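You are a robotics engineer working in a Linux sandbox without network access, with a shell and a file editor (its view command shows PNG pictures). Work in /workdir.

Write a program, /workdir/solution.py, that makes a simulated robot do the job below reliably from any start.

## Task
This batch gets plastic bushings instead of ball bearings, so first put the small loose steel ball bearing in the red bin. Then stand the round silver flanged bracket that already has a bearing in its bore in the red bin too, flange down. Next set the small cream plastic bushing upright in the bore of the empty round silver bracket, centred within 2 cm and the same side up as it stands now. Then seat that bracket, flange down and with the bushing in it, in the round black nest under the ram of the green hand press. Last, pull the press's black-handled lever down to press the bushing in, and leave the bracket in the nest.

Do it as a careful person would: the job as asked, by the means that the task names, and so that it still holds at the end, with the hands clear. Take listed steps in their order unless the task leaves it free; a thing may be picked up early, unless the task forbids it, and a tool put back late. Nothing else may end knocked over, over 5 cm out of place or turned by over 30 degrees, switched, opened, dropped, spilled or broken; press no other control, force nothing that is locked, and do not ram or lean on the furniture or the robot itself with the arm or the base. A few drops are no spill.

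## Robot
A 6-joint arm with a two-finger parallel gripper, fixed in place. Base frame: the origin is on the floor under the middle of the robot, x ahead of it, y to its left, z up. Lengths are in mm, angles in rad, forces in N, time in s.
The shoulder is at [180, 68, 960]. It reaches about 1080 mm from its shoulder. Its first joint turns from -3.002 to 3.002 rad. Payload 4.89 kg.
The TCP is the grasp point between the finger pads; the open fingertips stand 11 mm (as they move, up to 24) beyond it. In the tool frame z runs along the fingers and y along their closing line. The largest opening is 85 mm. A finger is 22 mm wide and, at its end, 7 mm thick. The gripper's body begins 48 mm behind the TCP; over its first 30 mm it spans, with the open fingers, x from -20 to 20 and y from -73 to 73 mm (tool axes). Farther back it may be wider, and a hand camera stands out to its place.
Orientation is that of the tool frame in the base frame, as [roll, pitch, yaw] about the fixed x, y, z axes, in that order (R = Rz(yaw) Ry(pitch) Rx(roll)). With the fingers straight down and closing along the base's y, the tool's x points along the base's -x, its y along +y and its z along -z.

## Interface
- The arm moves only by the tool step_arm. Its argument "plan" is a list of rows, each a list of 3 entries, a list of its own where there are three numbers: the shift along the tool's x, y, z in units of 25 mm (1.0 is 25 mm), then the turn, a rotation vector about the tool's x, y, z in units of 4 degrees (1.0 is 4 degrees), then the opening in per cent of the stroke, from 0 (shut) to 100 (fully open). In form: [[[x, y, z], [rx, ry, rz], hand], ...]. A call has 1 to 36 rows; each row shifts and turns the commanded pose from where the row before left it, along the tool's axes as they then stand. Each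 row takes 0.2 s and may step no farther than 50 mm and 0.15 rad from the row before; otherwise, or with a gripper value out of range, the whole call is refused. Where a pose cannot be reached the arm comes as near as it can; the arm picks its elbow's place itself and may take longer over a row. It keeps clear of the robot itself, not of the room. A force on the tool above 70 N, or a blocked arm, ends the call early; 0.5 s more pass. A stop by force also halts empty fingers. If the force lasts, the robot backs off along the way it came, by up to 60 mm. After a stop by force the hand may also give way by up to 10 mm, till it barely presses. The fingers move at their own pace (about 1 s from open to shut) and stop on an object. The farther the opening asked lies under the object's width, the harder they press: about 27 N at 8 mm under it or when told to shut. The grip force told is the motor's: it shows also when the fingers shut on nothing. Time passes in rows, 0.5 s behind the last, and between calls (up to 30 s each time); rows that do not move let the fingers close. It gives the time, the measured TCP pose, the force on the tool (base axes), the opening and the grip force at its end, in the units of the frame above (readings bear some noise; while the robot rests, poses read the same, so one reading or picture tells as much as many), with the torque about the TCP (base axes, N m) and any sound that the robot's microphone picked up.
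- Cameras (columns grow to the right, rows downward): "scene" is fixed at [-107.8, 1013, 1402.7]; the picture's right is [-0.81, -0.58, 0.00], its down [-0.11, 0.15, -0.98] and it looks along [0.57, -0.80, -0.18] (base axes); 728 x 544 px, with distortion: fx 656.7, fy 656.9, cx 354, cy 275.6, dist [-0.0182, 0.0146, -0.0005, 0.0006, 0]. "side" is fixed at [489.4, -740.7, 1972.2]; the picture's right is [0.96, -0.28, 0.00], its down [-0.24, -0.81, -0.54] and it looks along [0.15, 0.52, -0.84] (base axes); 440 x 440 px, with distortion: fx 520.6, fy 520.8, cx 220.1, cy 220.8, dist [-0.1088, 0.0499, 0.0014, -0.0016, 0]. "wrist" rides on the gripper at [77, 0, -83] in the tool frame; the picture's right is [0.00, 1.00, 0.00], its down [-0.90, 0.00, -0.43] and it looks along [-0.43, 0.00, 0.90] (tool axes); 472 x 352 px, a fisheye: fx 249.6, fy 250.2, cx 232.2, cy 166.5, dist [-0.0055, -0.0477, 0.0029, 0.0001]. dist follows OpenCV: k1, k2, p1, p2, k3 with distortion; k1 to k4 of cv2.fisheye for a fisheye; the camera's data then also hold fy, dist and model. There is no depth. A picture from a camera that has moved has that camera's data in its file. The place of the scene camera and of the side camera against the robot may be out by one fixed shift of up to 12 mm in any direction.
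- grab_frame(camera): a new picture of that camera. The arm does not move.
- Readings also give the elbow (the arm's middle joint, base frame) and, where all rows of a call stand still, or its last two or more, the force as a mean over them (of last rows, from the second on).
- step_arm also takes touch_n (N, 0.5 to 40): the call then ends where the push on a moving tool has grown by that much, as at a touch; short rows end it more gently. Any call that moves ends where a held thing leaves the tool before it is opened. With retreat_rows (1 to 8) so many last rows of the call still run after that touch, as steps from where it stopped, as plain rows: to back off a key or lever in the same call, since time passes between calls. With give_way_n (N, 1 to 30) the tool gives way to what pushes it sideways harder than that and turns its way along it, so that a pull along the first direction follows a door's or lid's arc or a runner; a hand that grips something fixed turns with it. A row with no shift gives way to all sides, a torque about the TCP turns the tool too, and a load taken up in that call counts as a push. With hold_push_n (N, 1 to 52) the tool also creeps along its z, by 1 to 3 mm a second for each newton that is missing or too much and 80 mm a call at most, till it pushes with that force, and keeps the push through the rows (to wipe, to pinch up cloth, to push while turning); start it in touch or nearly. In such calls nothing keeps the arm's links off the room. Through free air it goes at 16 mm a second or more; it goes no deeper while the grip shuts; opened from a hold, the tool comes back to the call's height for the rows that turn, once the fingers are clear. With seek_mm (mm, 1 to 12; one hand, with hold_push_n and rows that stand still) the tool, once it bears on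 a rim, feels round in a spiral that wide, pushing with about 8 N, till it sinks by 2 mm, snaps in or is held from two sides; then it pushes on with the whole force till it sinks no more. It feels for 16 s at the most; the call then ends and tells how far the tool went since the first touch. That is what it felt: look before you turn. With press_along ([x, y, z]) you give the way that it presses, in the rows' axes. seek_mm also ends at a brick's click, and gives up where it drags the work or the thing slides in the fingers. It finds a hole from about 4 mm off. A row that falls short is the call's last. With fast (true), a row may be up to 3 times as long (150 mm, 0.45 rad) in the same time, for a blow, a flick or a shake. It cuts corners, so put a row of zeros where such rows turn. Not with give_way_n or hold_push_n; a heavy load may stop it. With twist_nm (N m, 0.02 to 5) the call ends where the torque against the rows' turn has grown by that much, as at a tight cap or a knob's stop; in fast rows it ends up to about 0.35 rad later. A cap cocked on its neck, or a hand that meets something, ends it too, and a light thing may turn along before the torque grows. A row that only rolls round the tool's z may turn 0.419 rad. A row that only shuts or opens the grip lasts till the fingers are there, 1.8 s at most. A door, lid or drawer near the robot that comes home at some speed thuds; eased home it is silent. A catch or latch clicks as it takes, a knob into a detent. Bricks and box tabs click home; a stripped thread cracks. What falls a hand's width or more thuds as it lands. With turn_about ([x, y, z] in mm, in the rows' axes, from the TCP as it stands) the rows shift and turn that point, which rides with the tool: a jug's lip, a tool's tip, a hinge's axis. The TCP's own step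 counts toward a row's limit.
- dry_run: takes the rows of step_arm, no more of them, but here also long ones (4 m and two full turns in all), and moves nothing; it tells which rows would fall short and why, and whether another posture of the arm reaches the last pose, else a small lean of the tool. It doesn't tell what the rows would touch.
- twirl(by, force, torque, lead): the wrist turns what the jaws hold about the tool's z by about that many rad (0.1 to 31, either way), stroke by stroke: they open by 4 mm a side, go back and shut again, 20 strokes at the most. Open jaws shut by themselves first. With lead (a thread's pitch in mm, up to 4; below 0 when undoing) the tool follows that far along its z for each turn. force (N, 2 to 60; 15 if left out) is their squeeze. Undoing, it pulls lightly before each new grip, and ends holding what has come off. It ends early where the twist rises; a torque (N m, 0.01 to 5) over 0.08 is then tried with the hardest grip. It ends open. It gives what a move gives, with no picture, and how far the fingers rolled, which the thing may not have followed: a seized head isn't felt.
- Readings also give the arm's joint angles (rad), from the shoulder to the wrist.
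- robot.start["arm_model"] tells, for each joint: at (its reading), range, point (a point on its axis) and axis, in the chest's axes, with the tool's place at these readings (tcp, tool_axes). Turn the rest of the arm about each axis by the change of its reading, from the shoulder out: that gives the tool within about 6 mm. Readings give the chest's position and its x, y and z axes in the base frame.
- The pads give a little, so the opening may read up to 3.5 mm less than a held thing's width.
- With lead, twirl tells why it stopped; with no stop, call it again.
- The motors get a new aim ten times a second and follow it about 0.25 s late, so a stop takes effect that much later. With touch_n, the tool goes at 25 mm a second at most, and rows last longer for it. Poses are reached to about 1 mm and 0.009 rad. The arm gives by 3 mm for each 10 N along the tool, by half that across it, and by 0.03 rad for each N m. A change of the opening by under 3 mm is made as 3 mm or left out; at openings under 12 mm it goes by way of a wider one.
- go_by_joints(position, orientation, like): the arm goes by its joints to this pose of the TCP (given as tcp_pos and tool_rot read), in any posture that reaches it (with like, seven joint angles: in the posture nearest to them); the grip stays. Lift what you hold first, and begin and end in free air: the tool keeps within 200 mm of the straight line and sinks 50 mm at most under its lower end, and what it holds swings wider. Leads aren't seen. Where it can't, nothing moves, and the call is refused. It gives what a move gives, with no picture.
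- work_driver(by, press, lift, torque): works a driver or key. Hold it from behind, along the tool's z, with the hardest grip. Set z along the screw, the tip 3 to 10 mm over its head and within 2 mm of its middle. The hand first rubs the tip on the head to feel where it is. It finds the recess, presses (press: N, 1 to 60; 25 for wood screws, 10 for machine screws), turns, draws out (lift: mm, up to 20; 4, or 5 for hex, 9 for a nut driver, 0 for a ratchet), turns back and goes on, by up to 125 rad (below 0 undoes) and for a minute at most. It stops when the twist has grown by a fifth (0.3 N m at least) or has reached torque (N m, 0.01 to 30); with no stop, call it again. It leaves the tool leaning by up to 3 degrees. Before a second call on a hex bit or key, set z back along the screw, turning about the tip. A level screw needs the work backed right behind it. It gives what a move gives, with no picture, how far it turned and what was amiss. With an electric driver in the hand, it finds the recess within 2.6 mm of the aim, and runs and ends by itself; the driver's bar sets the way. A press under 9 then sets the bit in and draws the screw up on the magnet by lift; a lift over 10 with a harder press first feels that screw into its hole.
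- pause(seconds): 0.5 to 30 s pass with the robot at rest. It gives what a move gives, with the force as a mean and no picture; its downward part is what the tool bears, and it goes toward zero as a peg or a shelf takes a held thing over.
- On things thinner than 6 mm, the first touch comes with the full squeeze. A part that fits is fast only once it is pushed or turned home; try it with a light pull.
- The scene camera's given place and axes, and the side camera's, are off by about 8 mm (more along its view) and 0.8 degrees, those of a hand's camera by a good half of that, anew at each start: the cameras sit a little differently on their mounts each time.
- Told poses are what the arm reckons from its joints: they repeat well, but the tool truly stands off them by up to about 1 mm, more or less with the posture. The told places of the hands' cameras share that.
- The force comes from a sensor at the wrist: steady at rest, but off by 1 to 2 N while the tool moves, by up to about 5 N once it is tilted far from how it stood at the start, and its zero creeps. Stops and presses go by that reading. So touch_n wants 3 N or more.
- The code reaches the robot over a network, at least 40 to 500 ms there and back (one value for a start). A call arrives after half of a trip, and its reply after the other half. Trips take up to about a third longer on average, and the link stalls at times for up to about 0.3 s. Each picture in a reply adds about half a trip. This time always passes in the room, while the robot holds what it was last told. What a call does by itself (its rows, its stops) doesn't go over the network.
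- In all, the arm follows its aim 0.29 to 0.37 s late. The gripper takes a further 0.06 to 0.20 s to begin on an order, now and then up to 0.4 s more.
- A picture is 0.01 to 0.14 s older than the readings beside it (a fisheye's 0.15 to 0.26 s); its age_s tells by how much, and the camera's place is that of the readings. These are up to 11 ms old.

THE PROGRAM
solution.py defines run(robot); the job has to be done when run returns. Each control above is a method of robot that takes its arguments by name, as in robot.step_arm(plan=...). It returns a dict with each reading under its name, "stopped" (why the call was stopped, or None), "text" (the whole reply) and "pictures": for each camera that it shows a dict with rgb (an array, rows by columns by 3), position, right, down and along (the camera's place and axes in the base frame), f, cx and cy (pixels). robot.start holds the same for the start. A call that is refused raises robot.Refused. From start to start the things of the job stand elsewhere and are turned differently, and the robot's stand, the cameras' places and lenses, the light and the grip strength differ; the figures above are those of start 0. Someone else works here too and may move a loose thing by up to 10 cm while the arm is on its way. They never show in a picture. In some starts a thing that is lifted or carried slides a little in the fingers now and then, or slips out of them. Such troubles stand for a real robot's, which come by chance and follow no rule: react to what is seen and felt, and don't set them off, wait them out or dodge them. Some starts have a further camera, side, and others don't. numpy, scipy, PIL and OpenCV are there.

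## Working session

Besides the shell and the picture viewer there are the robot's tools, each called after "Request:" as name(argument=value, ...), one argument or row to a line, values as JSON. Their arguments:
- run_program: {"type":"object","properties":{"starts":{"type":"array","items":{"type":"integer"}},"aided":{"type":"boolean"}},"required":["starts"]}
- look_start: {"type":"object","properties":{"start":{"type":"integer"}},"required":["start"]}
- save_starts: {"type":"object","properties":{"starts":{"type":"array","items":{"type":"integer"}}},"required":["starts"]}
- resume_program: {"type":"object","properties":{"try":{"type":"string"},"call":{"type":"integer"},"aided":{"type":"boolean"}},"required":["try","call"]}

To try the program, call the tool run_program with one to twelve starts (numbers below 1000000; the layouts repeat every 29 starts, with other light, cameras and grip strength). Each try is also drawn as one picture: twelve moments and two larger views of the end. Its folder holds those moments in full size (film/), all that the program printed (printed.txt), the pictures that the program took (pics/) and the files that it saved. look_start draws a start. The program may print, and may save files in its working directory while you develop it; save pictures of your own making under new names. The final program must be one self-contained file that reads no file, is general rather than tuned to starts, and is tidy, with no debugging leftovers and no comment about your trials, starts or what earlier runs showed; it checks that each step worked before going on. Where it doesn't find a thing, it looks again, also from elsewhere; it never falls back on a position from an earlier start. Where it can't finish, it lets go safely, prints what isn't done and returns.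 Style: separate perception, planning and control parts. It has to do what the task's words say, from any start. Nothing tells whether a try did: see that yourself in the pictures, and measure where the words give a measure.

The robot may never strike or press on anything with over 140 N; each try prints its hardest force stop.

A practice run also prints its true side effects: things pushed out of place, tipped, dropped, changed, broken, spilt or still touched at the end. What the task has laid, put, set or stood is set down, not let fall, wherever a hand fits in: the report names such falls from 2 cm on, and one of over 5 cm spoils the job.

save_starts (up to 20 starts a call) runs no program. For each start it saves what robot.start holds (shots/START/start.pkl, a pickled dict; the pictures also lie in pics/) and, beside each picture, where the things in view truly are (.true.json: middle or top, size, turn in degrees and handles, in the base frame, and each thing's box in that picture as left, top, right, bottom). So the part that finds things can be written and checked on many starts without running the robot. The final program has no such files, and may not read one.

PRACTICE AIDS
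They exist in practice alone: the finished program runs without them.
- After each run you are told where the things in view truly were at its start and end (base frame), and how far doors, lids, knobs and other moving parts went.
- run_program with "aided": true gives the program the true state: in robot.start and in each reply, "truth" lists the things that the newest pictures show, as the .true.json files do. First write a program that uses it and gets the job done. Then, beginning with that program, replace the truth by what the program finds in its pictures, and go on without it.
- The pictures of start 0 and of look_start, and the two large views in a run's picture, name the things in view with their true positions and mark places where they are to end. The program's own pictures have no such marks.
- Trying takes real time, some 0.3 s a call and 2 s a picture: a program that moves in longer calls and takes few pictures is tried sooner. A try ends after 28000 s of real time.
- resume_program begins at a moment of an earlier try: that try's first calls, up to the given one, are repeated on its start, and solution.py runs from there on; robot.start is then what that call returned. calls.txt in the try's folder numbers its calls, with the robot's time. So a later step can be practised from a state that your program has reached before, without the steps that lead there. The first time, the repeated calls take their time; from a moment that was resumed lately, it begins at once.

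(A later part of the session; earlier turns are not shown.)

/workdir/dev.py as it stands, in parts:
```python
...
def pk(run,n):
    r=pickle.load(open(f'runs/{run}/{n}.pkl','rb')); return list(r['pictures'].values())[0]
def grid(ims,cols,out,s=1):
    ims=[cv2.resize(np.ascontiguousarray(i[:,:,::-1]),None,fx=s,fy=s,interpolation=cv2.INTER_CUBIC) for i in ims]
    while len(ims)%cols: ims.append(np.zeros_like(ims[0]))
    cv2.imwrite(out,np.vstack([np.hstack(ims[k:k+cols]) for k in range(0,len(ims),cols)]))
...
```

```bash
cd /workdir; cat > explib.py <<'E'
import numpy as np, pickle
from scipy.spatial.transform import Rotation as Rot
def orient(heading, tilt):
    return Rot.from_euler('z',heading,degrees=True).as_matrix()@Rot.from_euler('y',-tilt,degrees=True).as_matrix()@np.diag([-1.,1,-1])
class Arm:
    def __init__(s,robot):
        s.r=robot; s.last=robot.start; s.grip=min(100,robot.start['gripper_width']/.85); s.cp=s.p; s.cR=s.R
        if robot.start['grasp_force']>10: s.grip=0
    @property
    def p(s): return np.array(s.last['tcp_pos'],float)
    @property
    def R(s): return Rot.from_euler('xyz',s.last['tool_rot']).as_matrix()
    def path(s,poses,grip=None,step=40,still=1,**kw):
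        if grip is not None: s.grip=grip
        rows=[]
        for p,R in poses:
            p0,R0=s.cp,s.cR; R=R0 if R is None else R
            rv=Rot.from_matrix(R0.T@R).as_rotvec(); d=np.array(p,float)-p0
            n=int(max(1,np.ceil(np.linalg.norm(d)/step),np.ceil(np.linalg.norm(rv)/0.13)))
            for i in range(n):
                Ri=R0@Rot.from_rotvec(rv*i/n).as_matrix()
                rows.append([(Ri.T@d/n/25).tolist(),(np.degrees(rv)/n/4).tolist(),s.grip])
            s.cp,s.cR=np.array(p,float),R
        rows+=[[[0,0,0],[0,0,0],s.grip]]*still
        while rows:
            s.last=s.r.step_arm(plan=rows[:36],**kw); rows=rows[36:]
            if s.last['stopped']: s.cp=s.p; break
        L=s.last
        print('go',np.round(p,1),'->',L['tcp_pos'],'re',np.round(Rot.from_matrix(R.T@s.R).as_rotvec(),3),'F',L['ft_force'],'w',L['gripper_width'],(L['stopped'] or '')[:70],'t',L['t'],[k for k in L if 'sound' in k or 'hear' in k])
        return L
    def go(s,p,R=None,**k): return s.path([(p,R)],**k)
    def hand(s,g):
        s.grip=g; s.last=L=s.r.step_arm(plan=[[[0,0,0],[0,0,0],g]]); print('hand',g,L['tcp_pos'],L['gripper_width'],L['ft_force'],L['stopped'])
    def snap(s,name,cam='wrist'):
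        r=s.r.grab_frame(camera=cam); r['pose']=(s.p,s.R,s.last['gripper_width']); pickle.dump(r,open(name+'.pkl','wb')); return r
def tr(r): 
    T={}
    for t in r['truth']: T.setdefault(t['name']+('_top' if 'top' in t else '')+('_in' if 'moves' in t and 'ball' in t['name'] else ''),t)
    return T
def show(r,*names):
    for t in r['truth']:
        if any(n in t['name'] for n in names): print('    T',{k:v for k,v in t.items() if k not in('box','size')})
E
cat explib.py > solution.py; cat >> solution.py <<'E'
def run(robot):
    a=Arm(robot); T=tr(robot.start)
    a.go([600,-50,1100],orient(0,0))
    c=np.array(T['drive coupling']['centre']); b=np.array(T['bearing bracket']['centre'])
    a.go([c[0],c[1],830],grip=45); a.go([c[0],c[1],750+23.5+9],step=10); a.hand(0); a.snap('held0')
    a.go([c[0],c[1],810],step=10); a.snap('held1')
    a.go([b[0],b[1],810]); a.snap('held2')
    a.go([b[0],b[1],750+23.5+9+19],step=5); show(a.snap('held3'),'coupling','bearing bracket')
    a.go([b[0],b[1],780],step=2,touch_n=4,still=0); show(a.snap('held4'),'coupling','bearing bracket')
    a.hand(45); a.go([b[0],b[1],810]); r=a.snap('in0'); show(r,'coupling','bearing bracket')
    b=np.array(tr(r)['bearing bracket']['centre'])
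    R=orient(0,45); off=R@np.array([11,0,23.3])
    g=np.array([b[0],b[1],756])-off
    a.go(g+[0,0,50],R,grip=60); a.snap('t0'); a.go(g,step=8); a.snap('t1'); a.hand(0); a.go(g+[0,0,70],step=15); show(a.snap('t2'),'coupling','bearing bracket')
    n=np.array(T['line press nest_top']['top']); h=n+[0,0,6]-off
    a.path([([h[0]-110,g[1],h[2]+15],None),(h+[-110,0,15],None)]); a.snap('t3')
    a.go(h+[0,0,9],step=15); show(a.snap('t4'),'coupling','bearing bracket','ram'); a.snap('t4s','scene')
    a.go(h+[0,0,-4],step=2,touch_n=4,still=0); show(a.snap('t5'),'coupling','bearing bracket')
    a.hand(55); a.path([(h+[-10,0,8],None),(h+[-120,0,20],None)]); show(a.snap('t6'),'coupling','bearing bracket')
    piv=np.array([770,-435,1100.])
    def lev(ang,lean):
        e=np.radians(ang-10); return piv+255*np.array([-np.sin(e),0,np.cos(e)]), orient(0,lean)
    a.go([560,-400,1000]); p,R=lev(0,90); a.go(p+[-130,0,0],R,grip=70); a.snap('l0'); a.go(p); a.hand(0); show(a.snap('l1'),'lever','ram')
    for ang in range(10,101,10):
        a.path([lev(x,90-x) for x in (ang-5,ang)]); show(a.snap('l_%d'%ang),'lever','ram'); print(a.last['joint angles'])
    show(a.snap('l2','scene'),'lever','ram','coupling','bearing bracket')
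    a.path([lev(x,90-x) for x in range(95,25,-5)])
    a.hand(70); print(robot.pause(seconds=2)['text']); show(a.snap('l3','scene'),'lever','ram','coupling','bearing bracket')
    a.go(a.cp-100*a.cR[:,2]); show(a.snap('l4','scene'),'lever','ram','coupling','bearing bracket')
E
```

```text
(no output)
```

Request:
run_program(
  starts=[29],
  aided=true,
)

```text
start 29: the program ran to its end; ended at 80 s after 66 calls; force stops 0; side effects: none; picture: runs/006_start29/film.png
truly, at the start (base frame, mm): ball bearing middle [925.0, -164.0, 754.0], turned 40.0 degrees; red reject bin middle [909.0, 27.0, 787.0], turned -49.0 degrees; loaded bearing bracket middle [703.0, -221.0, 758.0], turned 66.0 degrees; red reject bin top [909.0, 27.0, 753.0], turned -49.0 degrees; drive coupling middle [793.0, 190.0, 758.0], turned 129.0 degrees; bearing bracket middle [709.0, -33.0, 758.0], turned 88.0 degrees; line press nest top [740.0, -380.0, 800.0], turned -90.0 degrees; line press lever middle [799.0, -434.0, 1265.0], turned to -0.0 degrees (shut 0.0, open 100.0)
truly, at the end (base frame, mm): ball bearing middle [925.0, -164.0, 754.0], turned 40.0 degrees; red reject bin middle [909.0, 27.0, 787.0], turned -49.0 degrees; loaded bearing bracket middle [703.0, -221.0, 758.0], turned 66.0 degrees; red reject bin top [909.0, 27.0, 753.0], turned -49.0 degrees; drive coupling middle [740.0, -381.0, 812.0], turned 122.0 degrees; bearing bracket middle [739.0, -381.0, 808.0], turned 84.0 degrees; line press nest top [740.0, -380.0, 800.0], turned -90.0 degrees; line press lever middle [799.0, -434.0, 1265.0], turned to -0.0 degrees (shut 0.0, open 100.0); voltage source dial middle [937.0, -485.0, 1332.0], turned to 0.0 degrees (shut 0.0, open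 240.0); voltage source power switch middle [936.0, -325.0, 1326.0], turned to -0.0 degrees (shut 0.0, open 50.0); line press ram middle [740.0, -380.0, 1025.0], slid to 0.0 (shut 0.0, open 40.0)
truly, parts that move: line press lever turns from 0 (shut) to 100 (open) degrees: -0 at the start, -0 to 38.4 on the way, -0 at the end; line press ram slides from 0 (shut) to 40 (open) mm: 0 at the start, 0 to 15.3 on the way, 0 at the end; ball bearing slides from 0 (shut) to 6 (open) mm: 0 at the start, 0 to 0 on the way, 0 at the end; voltage source dial turns from 0 (shut) to 240 (open) degrees: 0 at the start, 0 to 0 on the way, 0 at the end; voltage source power switch turns from 0 (shut) to 50 (open) degrees: -0 at the start, -0 to -0 on the way, -0 at the end
265.0], 'handles': [[814.0, -435.0, 1350.0]], 'moves': 'turns', 'axis': [0.0, -1.0, 0.0], 'pivot': [770.0, -380.0, 1100.0], 'now': -0.0, 'shut_open': [0.0, 100.0]}
    T {'name': 'line press ram', 'centre': [740.0, -380.0, 1025.0], 'moves': 'slides', 'axis': [0.0, 0.0, -1.0], 'now': 0.0, 'shut_open': [0.0, 40.0]}
go [ 682.8 -435.  1339.6] -> [682.4, -434.5, 1340.0] re [ 0.     0.    -0.002] F [0.7, 1.0, -1.1] w 0.0  t 73.4 []
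hand 70 [682.4, -434.6, 1339.9] 59.3 [0.6, 0.9, -0.8] None
t: 78.3
tcp_pos: [682.4, -434.6, 1339.9]
tool_rot: [-3.14, 1.047, -3.138]
ft_force: [0.5, 1.1, -1.0]
mean force: [0.62, 0.93, -0.91]
ft_torque: [-0.17, -0.09, -0.16]
gripper_width: 59.3
grasp_force: 0.1
joint angles: [-1.037, 0.281, 0.0, 1.222, 2.227, 0.73, -0.703]
elbow: [126.0, -97.9, 1368.0]
chest position: [0.2, -0.1, 959.9]
chest axes: [[1.0, 0.0, 0.0], [0.0, 1.0, 0.0], [0.0, 0.0, 1.0]]
    T {'name': 'loaded bearing bracket', 'centre': [703.0, -221.0, 758.0], 'yaw': 66.0, 'tilt': 0, 'foot_top_z': [750.0, 766.0]}
    T {'name': 'drive coupling', 'centre': [740.0, -381.0, 812.0], 'yaw': 122.0, 'tilt': 0, 'foot_top_z': [804.0, 820.0]}
    T {'name': 'bearing bracket', 'centre': [739.0, -381.0, 808.0], 'yaw': 84.0, 'tilt': 0, 'foot_top_z': [800.0, 816.0]}
    T {'name': 'line press lever', 'centre': [799.0, -434.0, 1265.0], 'handles': [[814.0, -435.0, 1350.0]], 'moves': 'turns', 'axis': [0.0, -1.0, 0.0], 'pivot': [770.0, -380.0, 1100.0], 'now': -0.0, 'shut_open': [0.0, 100.0]}
    T {'name': 'line press ram', 'centre': [740.0, -380.0, 1025.0], 'moves': 'slides', 'axis': [0.0, 0.0, -1.0], 'now': 0.0, 'shut_open': [0.0, 40.0]}
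go [ 596.2 -435.  1389.6] -> [595.8, -435.2, 1389.8] re [ 0.    -0.002 -0.002] F [1.1, 1.3, -1.0] w 59.3  t 80.2 []
    T {'name': 'loaded bearing bracket', 'centre': [703.0, -221.0, 758.0], 'yaw': 66.0, 'tilt': 0, 'foot_top_z': [750.0, 766.0]}
    T {'name': 'drive coupling', 'centre': [740.0, -381.0, 812.0], 'yaw': 122.0, 'tilt': 0, 'foot_top_z': [804.0, 820.0]}
    T {'name': 'bearing bracket', 'centre': [739.0, -381.0, 808.0], 'yaw': 84.0, 'tilt': 0, 'foot_top_z': [800.0, 816.0]}
    T {'name': 'line press lever', 'centre': [799.0, -434.0, 1265.0], 'handles': [[814.0, -435.0, 1350.0]], 'moves': 'turns', 'axis': [0.0, -1.0, 0.0], 'pivot': [770.0, -380.0, 1100.0], 'now': -0.0, 'shut_open': [0.0, 100.0]}
    T {'name': 'line press ram', 'centre': [740.0, -380.0, 1025.0], 'moves': 'slides', 'axis': [0.0, 0.0, -1.0], 'now': 0.0, 'shut_open': [0.0, 40.0]}
```

```bash
cd /workdir; cat runs/006*/printed.txt | grep -v -e chest -e elbow -e tool_rot -e '^t:' -e loaded | sed -e "s/'handles.*'now'/now/" -e "s/'moves.*'now'/now/" | cut -c1-190 | head -75
```

```text
go [ 600  -50 1100] -> [599.4, -50.4, 1100.7] re [-0.     0.002 -0.001] F [0.0, -0.2, 0.6] w 85.1  t 3.8 []
go [793. 190. 830.] -> [791.3, 190.0, 830.3] re [0.    0.003 0.   ] F [-0.2, -0.6, 0.4] w 38.4  t 7.0 []
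go [793.  190.  782.5] -> [791.7, 189.6, 783.4] re [0.    0.003 0.002] F [0.2, -0.5, 0.5] w 38.4  t 9.1 []
hand 0 [791.7, 189.6, 783.4] 19.9 [0.5, -0.4, 0.4] None
go [793. 190. 810.] -> [791.9, 189.6, 811.4] re [0.    0.003 0.002] F [0.2, -0.2, -0.4] w 19.9  t 12.4 []
go [709. -33. 810.] -> [707.9, -33.5, 811.2] re [0.    0.003 0.002] F [0.5, 0.3, 0.0] w 19.9  t 14.8 []
go [709.  -33.  801.5] -> [707.6, -33.6, 802.7] re [0.    0.003 0.002] F [-0.1, -0.1, 0.8] w 19.9  t 16.5 []
    T {'name': 'drive coupling', 'centre': [709.0, -34.0, 777.0], 'yaw': 128.0, 'tilt': 0, 'foot_top_z': [769.0, 785.0]}
    T {'name': 'bearing bracket', 'centre': [709.0, -33.0, 758.0], 'yaw': 88.0, 'tilt': 0, 'foot_top_z': [750.0, 766.0]}
go [709. -33. 780.] -> [707.9, -33.5, 790.1] re [0.    0.003 0.002] F [0.5, -0.1, 1.4] w 19.9 stopped in row 10: the force on the tool changed by as much as was ask t 19.2 []
    T {'name': 'drive coupling', 'centre': [710.0, -34.0, 764.0], 'yaw': 128.0, 'tilt': 0, 'foot_top_z': [756.0, 773.0]}
    T {'name': 'bearing bracket', 'centre': [709.0, -33.0, 758.0], 'yaw': 88.0, 'tilt': 0, 'foot_top_z': [750.0, 766.0]}
hand 45 [707.9, -33.5, 790.1] 38.8 [0.1, 0.0, 0.6] None
go [709. -33. 810.] -> [708.8, -32.9, 809.7] re [0.    0.003 0.002] F [0.2, -0.3, -0.6] w 38.8  t 22.1 []
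    T {'name': 'drive coupling', 'centre': [710.0, -33.0, 762.0], 'yaw': 126.0, 'tilt': 0, 'foot_top_z': [754.0, 770.0]}
    T {'name': 'bearing bracket', 'centre': [709.0, -33.0, 758.0], 'yaw': 88.0, 'tilt': 0, 'foot_top_z': [750.0, 766.0]}
go [700.3 -33.  830.3] -> [700.4, -33.2, 829.7] re [-0.003  0.002 -0.001] F [1.1, 0.7, -0.7] w 51.7  t 24.8 []
go [700.3 -33.  780.3] -> [700.8, -33.3, 779.3] re [-0.005  0.002 -0.001] F [0.8, 0.5, 0.0] w 51.7  t 27.5 []
hand 0 [700.7, -33.3, 779.3] 30.8 [0.8, 0.8, 0.0] None
go [700.3 -33.  850.3] -> [700.7, -33.0, 849.3] re [-0.005  0.002 -0.001] F [0.8, 0.6, -1.7] w 30.8  t 31.4 []
    T {'name': 'drive coupling', 'centre': [710.0, -33.0, 832.0], 'yaw': 126.0, 'tilt': 0, 'foot_top_z': [824.0, 840.0]}
    T {'name': 'bearing bracket', 'centre': [709.0, -33.0, 828.0], 'yaw': 88.0, 'tilt': 0, 'foot_top_z': [820.0, 836.0]}
go [ 621.3 -380.   845.3] -> [621.0, -381.0, 844.7] re [-0.002 -0.002 -0.001] F [1.2, 1.6, -1.2] w 30.8  t 34.8 []
go [ 731.3 -380.   839.3] -> [731.4, -380.9, 838.0] re [-0.002 -0.002 -0.001] F [0.7, 1.0, -0.9] w 30.8  t 37.7 []
    T {'name': 'drive coupling', 'centre': [740.0, -381.0, 821.0], 'yaw': 122.0, 'tilt': 1, 'foot_top_z': [813.0, 829.0]}
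    T {'name': 'bearing bracket', 'centre': [739.0, -381.0, 817.0], 'yaw': 84.0, 'tilt': 1, 'foot_top_z': [808.0, 825.0]}
    T {'name': 'line press ram', 'centre': [740.0, -380.0, 1025.0], now: 0.0, 'shut_open': [0.0, 40.0]}
go [ 731.3 -380.   826.3] -> [731.4, -381.0, 829.4] re [-0.001 -0.004 -0.001] F [1.2, 1.0, 0.7] w 30.8 stopped in row 7: the force on the tool changed by as much as was aske t 40.3 []
    T {'name': 'drive coupling', 'centre': [740.0, -381.0, 812.0], 'yaw': 122.0, 'tilt': 0, 'foot_top_z': [804.0, 820.0]}
    T {'name': 'bearing bracket', 'centre': [739.0, -381.0, 808.0], 'yaw': 84.0, 'tilt': 0, 'foot_top_z': [800.0, 816.0]}
hand 55 [731.4, -381.0, 829.4] 46.7 [1.0, 1.0, 0.0] None
go [ 611.3 -380.   850.3] -> [611.7, -378.9, 850.1] re [-0.002 -0.004 -0.001] F [1.8, 0.7, -0.5] w 46.7  t 43.8 []
    T {'name': 'drive coupling', 'centre': [740.0, -381.0, 812.0], 'yaw': 122.0, 'tilt': 0, 'foot_top_z': [804.0, 820.0]}
    T {'name': 'bearing bracket', 'centre': [739.0, -381.0, 808.0], 'yaw': 84.0, 'tilt': 0, 'foot_top_z': [800.0, 816.0]}
go [ 560 -400 1000] -> [559.6, -399.4, 999.7] re [-0.002 -0.002 -0.001] F [1.1, 1.0, -1.3] w 46.7  t 45.9 []
go [ 684.3 -435.  1351.1] -> [684.4, -433.9, 1350.7] re [0.002 0.002 0.003] F [1.5, 1.8, -0.3] w 59.7  t 48.9 []
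go [ 814.3 -435.  1351.1] -> [814.8, -433.8, 1350.8] re [-0.     0.002  0.003] F [1.6, 1.9, -1.0] w 59.7  t 51.0 []
hand 0 [814.8, -435.2, 1350.6] 27.6 [2.1, -0.6, 0.9] None
    T {'name': 'line press lever', 'centre': [799.0, -434.0, 1265.0], now: -0.0, 'shut_open': [0.0, 100.0]}
    T {'name': 'line press ram', 'centre': [740.0, -380.0, 1025.0], now: 0.0, 'shut_open': [0.0, 40.0]}
go [ 770. -435. 1355.] -> [770.7, -435.3, 1354.1] re [ 0.004 -0.006 -0.   ] F [5.3, 0.2, -0.3] w 27.6  t 54.3 []
    T {'name': 'line press lever', 'centre': [770.0, -434.0, 1268.0], now: 9.8, 'shut_open': [0.0, 100.0]}
    T {'name': 'line press ram', 'centre': [740.0, -380.0, 1021.0], now: 3.9, 'shut_open': [0.0, 40.0]}
[-0.955, 0.513, 0.0, 1.138, 2.934, 0.641, -0.234]
go [ 725.7 -435.  1351.1] -> [725.9, -435.2, 1349.3] re [ 0.001 -0.    -0.001] F [4.3, -1.8, -0.2] w 27.6  t 55.9 []
    T {'name': 'line press lever', 'centre': [739.0, -434.0, 1265.0], now: 20.6, 'shut_open': [0.0, 100.0]}
    T {'name': 'line press ram', 'centre': [740.0, -380.0, 1017.0], now: 8.2, 'shut_open': [0.0, 40.0]}
[-1.0, 0.374, 0.0, 1.215, 2.569, 0.66, -0.489]
go [ 682.8 -435.  1339.6] -> [683.8, -435.1, 1336.5] re [-0.002  0.     0.002] F [5.3, -1.5, -3.2] w 27.6  t 57.6 []
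    T {'name': 'line press lever', 'centre': [709.0, -434.0, 1256.0], now: 31.3, 'shut_open': [0.0, 100.0]}
    T {'name': 'line press ram', 'centre': [740.0, -380.0, 1013.0], now: 12.5, 'shut_open': [0.0, 40.0]}
[-1.035, 0.284, 0.0, 1.225, 2.232, 0.728, -0.702]
go [ 642.5 -435.  1320.8] -> [644.9, -435.1, 1316.9] re [ 0.005 -0.019  0.001] F [8.9, -4.1, -5.4] w 27.9  t 59.3 []
    T {'name': 'line press lever', 'centre': [690.0, -434.0, 1247.0], now: 38.4, 'shut_open': [0.0, 100.0]}
    T {'name': 'line press ram', 'centre': [740.0, -380.0, 1010.0], now: 15.3, 'shut_open': [0.0, 40.0]}
[-1.061, 0.23, 0.0, 1.229, 2.007, 0.827, -0.84]
go [ 606.1 -435.  1295.3] -> [605.7, -433.8, 1295.0] re [ 0.001 -0.004 -0.001] F [1.1, 0.3, -0.5] w 0.0 stopped in row 3: the held thing left the tool; the commanded pose is  t 60.8 []
    T {'name': 'line press lever', 'centre': [799.0, -434.0, 1265.0], now: -0.0, 'shut_open': [0.0, 100.0]}
    T {'name': 'line press ram', 'centre': [740.0, -380.0, 1025.0], now: 0.0, 'shut_open': [0.0, 40.0]}
[-1.072, 0.209, 0.0, 1.19, 1.784, 0.969, -0.951]
go [ 574.7 -435.  1263.9] -> [575.0, -434.7, 1264.2] re [-0.001 -0.007 -0.001] F [1.1, 0.3, 0.3] w 0.0  t 62.5 []
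    T {'name': 'line press lever', 'centre': [799.0, -434.0, 1265.0], now: -0.0, 'shut_open': [0.0, 100.0]}
    T {'name': 'line press ram', 'centre': [740.0, -380.0, 1025.0], now: 0.0, 'shut_open': [0.0, 40.0]}
[-1.068, 0.209, 0.0, 1.183, 1.667, 1.112, -1.004]
go [ 549.2 -435.  1227.5] -> [549.1, -435.5, 1227.5] re [ 0.003 -0.004 -0.001] F [1.0, 0.3, -0.4] w 0.0  t 64.1 []
    T {'name': 'line press lever', 'centre': [799.0, -434.0, 1265.0], now: -0.0, 'shut_open': [0.0, 100.0]}
    T {'name': 'line press ram', 'centre': [740.0, -380.0, 1025.0], now: 0.0, 'shut_open': [0.0, 40.0]}
[-1.047, 0.223, 0.0, 1.189, 1.595, 1.269, -1.021]
go [ 530.4 -435.  1187.2] -> [530.8, -435.3, 1186.5] re [-0.002 -0.003 -0.002] F [0.2, 0.2, 0.5] w 0.0  t 65.8 []
    T {'name': 'line press lever', 'centre': [799.0, -434.0, 1265.0], now: -0.0, 'shut_open': [0.0, 100.0]}
    T {'name': 'line press ram', 'centre': [740.0, -380.0, 1025.0], now: 0.0, 'shut_open': [0.0, 40.0]}
[-1.016, 0.253, 0.0, 1.204, 1.552, 1.417, -1.011]
go [ 518.9 -435.  1144.3] -> [519.5, -435.5, 1144.1] re [ 0.002 -0.002 -0.003] F [0.3, -0.2, 0.7] w 0.0  t 67.5 []
    T {'name': 'line press lever', 'centre': [799.0, -434.0, 1265.0], now: -0.0, 'shut_open': [0.0, 100.0]}
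    T {'name': 'line press ram', 'centre': [740.0, -380.0, 1025.0], now: 0.0, 'shut_open': [0.0, 40.0]}
```

```bash
cd /workdir; python3 - <<'E'
from dev import *
r='003_start0'
im=pk(r,'drive_coupling_near')['rgb']; g=(255*(im/255.)**0.55).astype(np.uint8)
im2=pk(r,'loaded_bearing_bracket_near')['rgb']; g2=(255*(im2/255.)**0.55).astype(np.uint8)
grid([g2[190:352]],1,'v/a.png',4)
r='006_start29'
grid([pk(r,n)['rgb'][120:300,116:356] for n in ['held0','held2','held3','held4','in0','t0','t1','t2','t3','t4','t5','t6']],4,'v/b.png',2)
E
```

```text
(no output)
```

View /workdir/v/a.png

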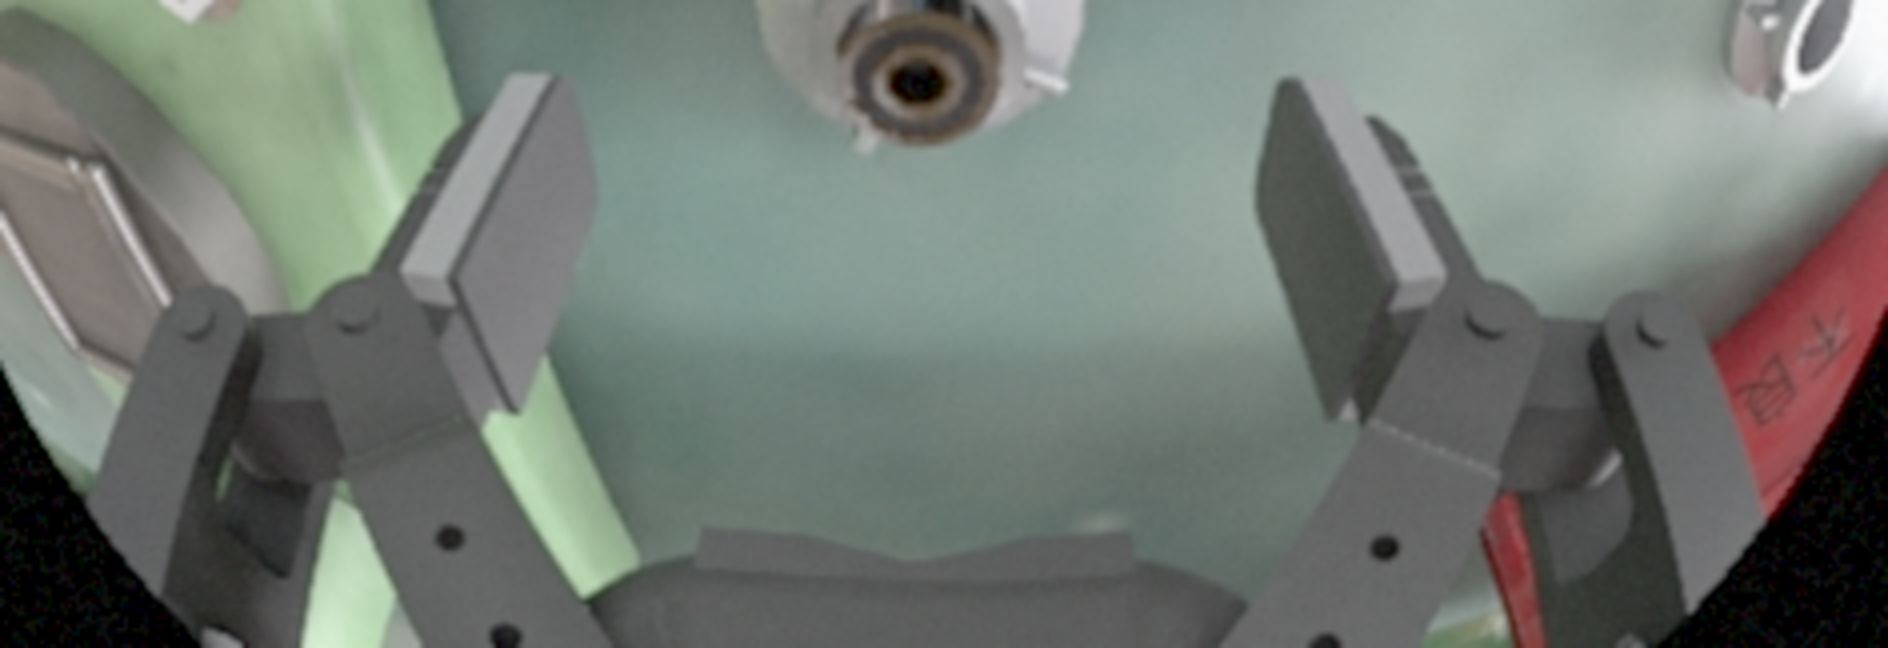

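View /workdir/v/b.png

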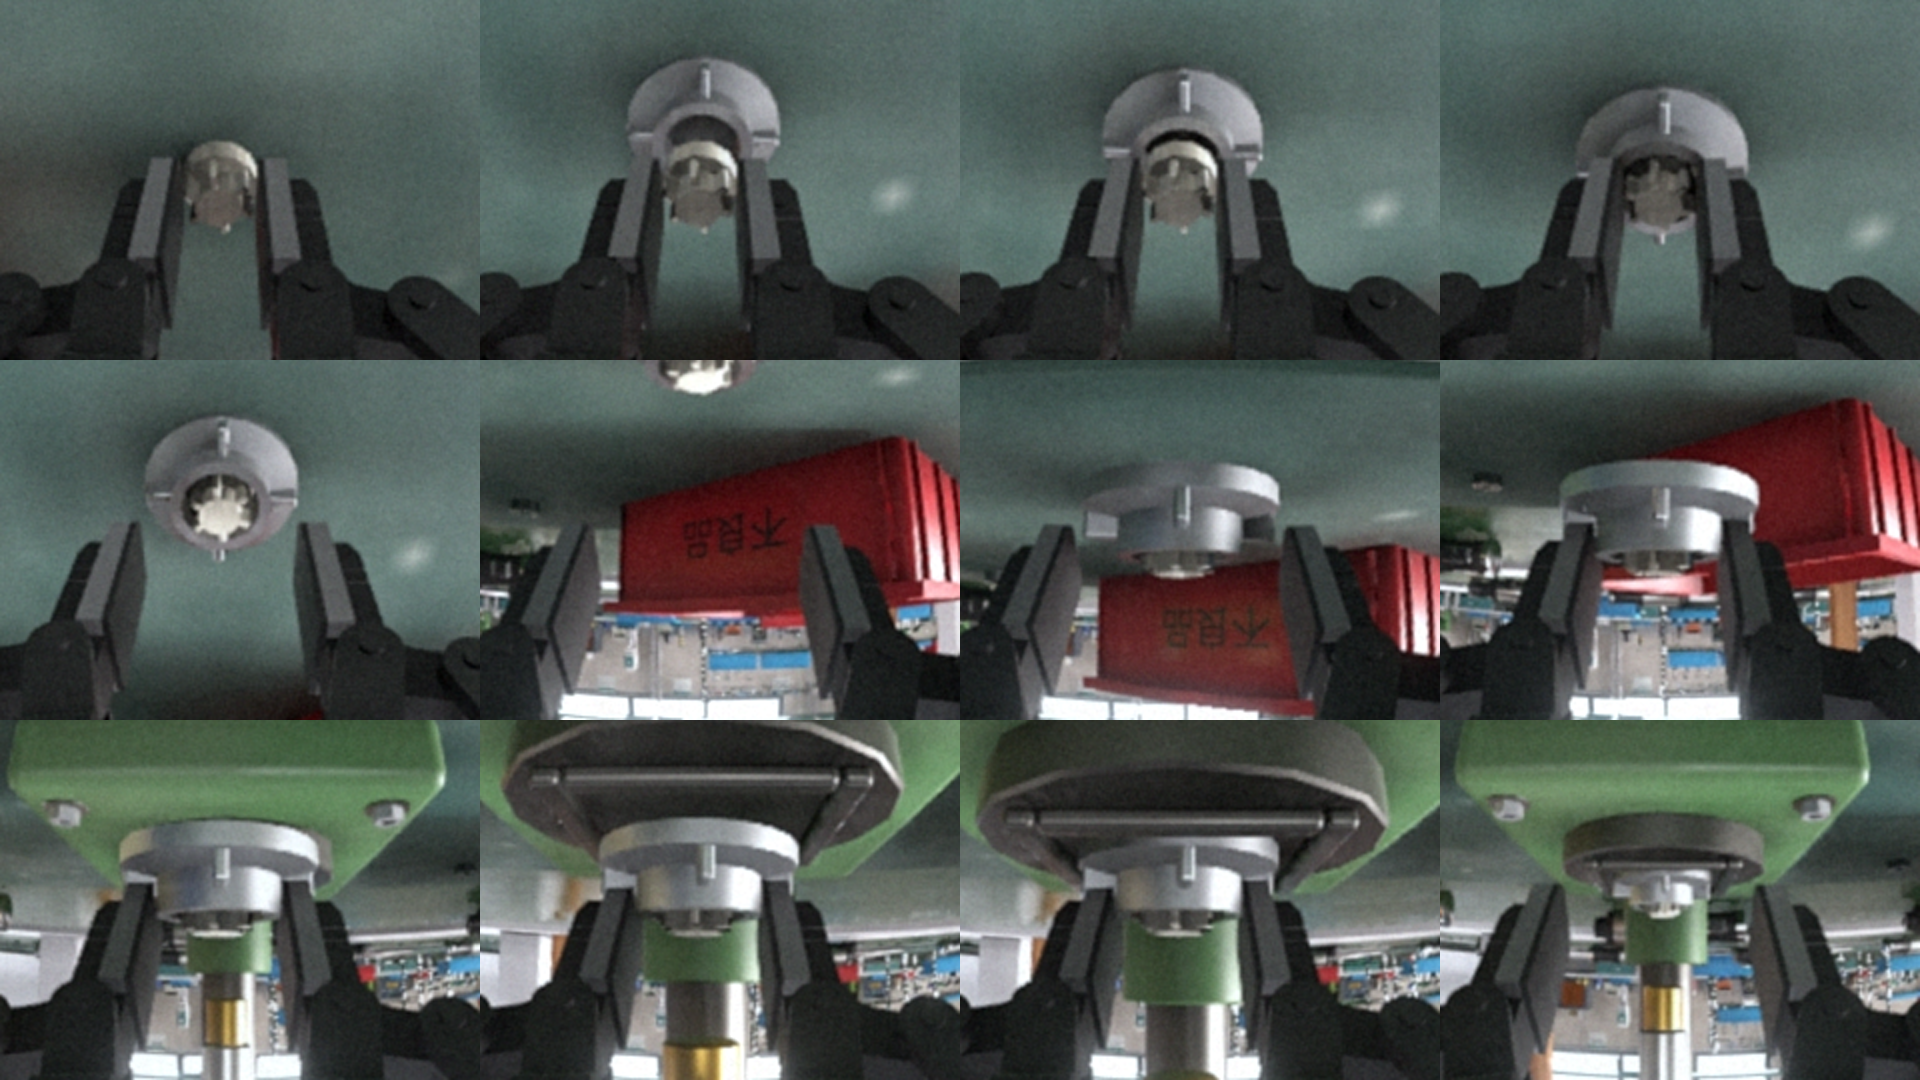

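```bash
cd /workdir; cat explib.py > solution.py; cat >> solution.py <<'E'
def run(robot):
    a=Arm(robot); T=tr(robot.start); n=np.array(T['line press nest_top']['top'],float); n[2]=0
    a.go([500,-50,1300],orient(0,0))
    k=0
    for p,h,t in [((-200,250,1200),0,0),((-200,250,1200),0,45),((-200,400,1300),0,80),((-200,0,1300),0,80),((-220,0,1000),0,60),((-160,-130,900),30,45),((-150,0,900),0,20),((-120,130,900),-45,30),
                  ((-20,200,950),-70,10),((60,200,900),-90,35),((0,300,900),-120,0),((-20,300,900),-40,0),((-20,300,870),40,0),((-20,300,950),100,0),((-60,300,950),60,35),((-20,450,950),0,15),((-20,250,870),0,15)]:
        a.go(n+p,orient(h,t),still=3); a.snap('c%02d'%k); k+=1
E
```

```text
(no output)
```

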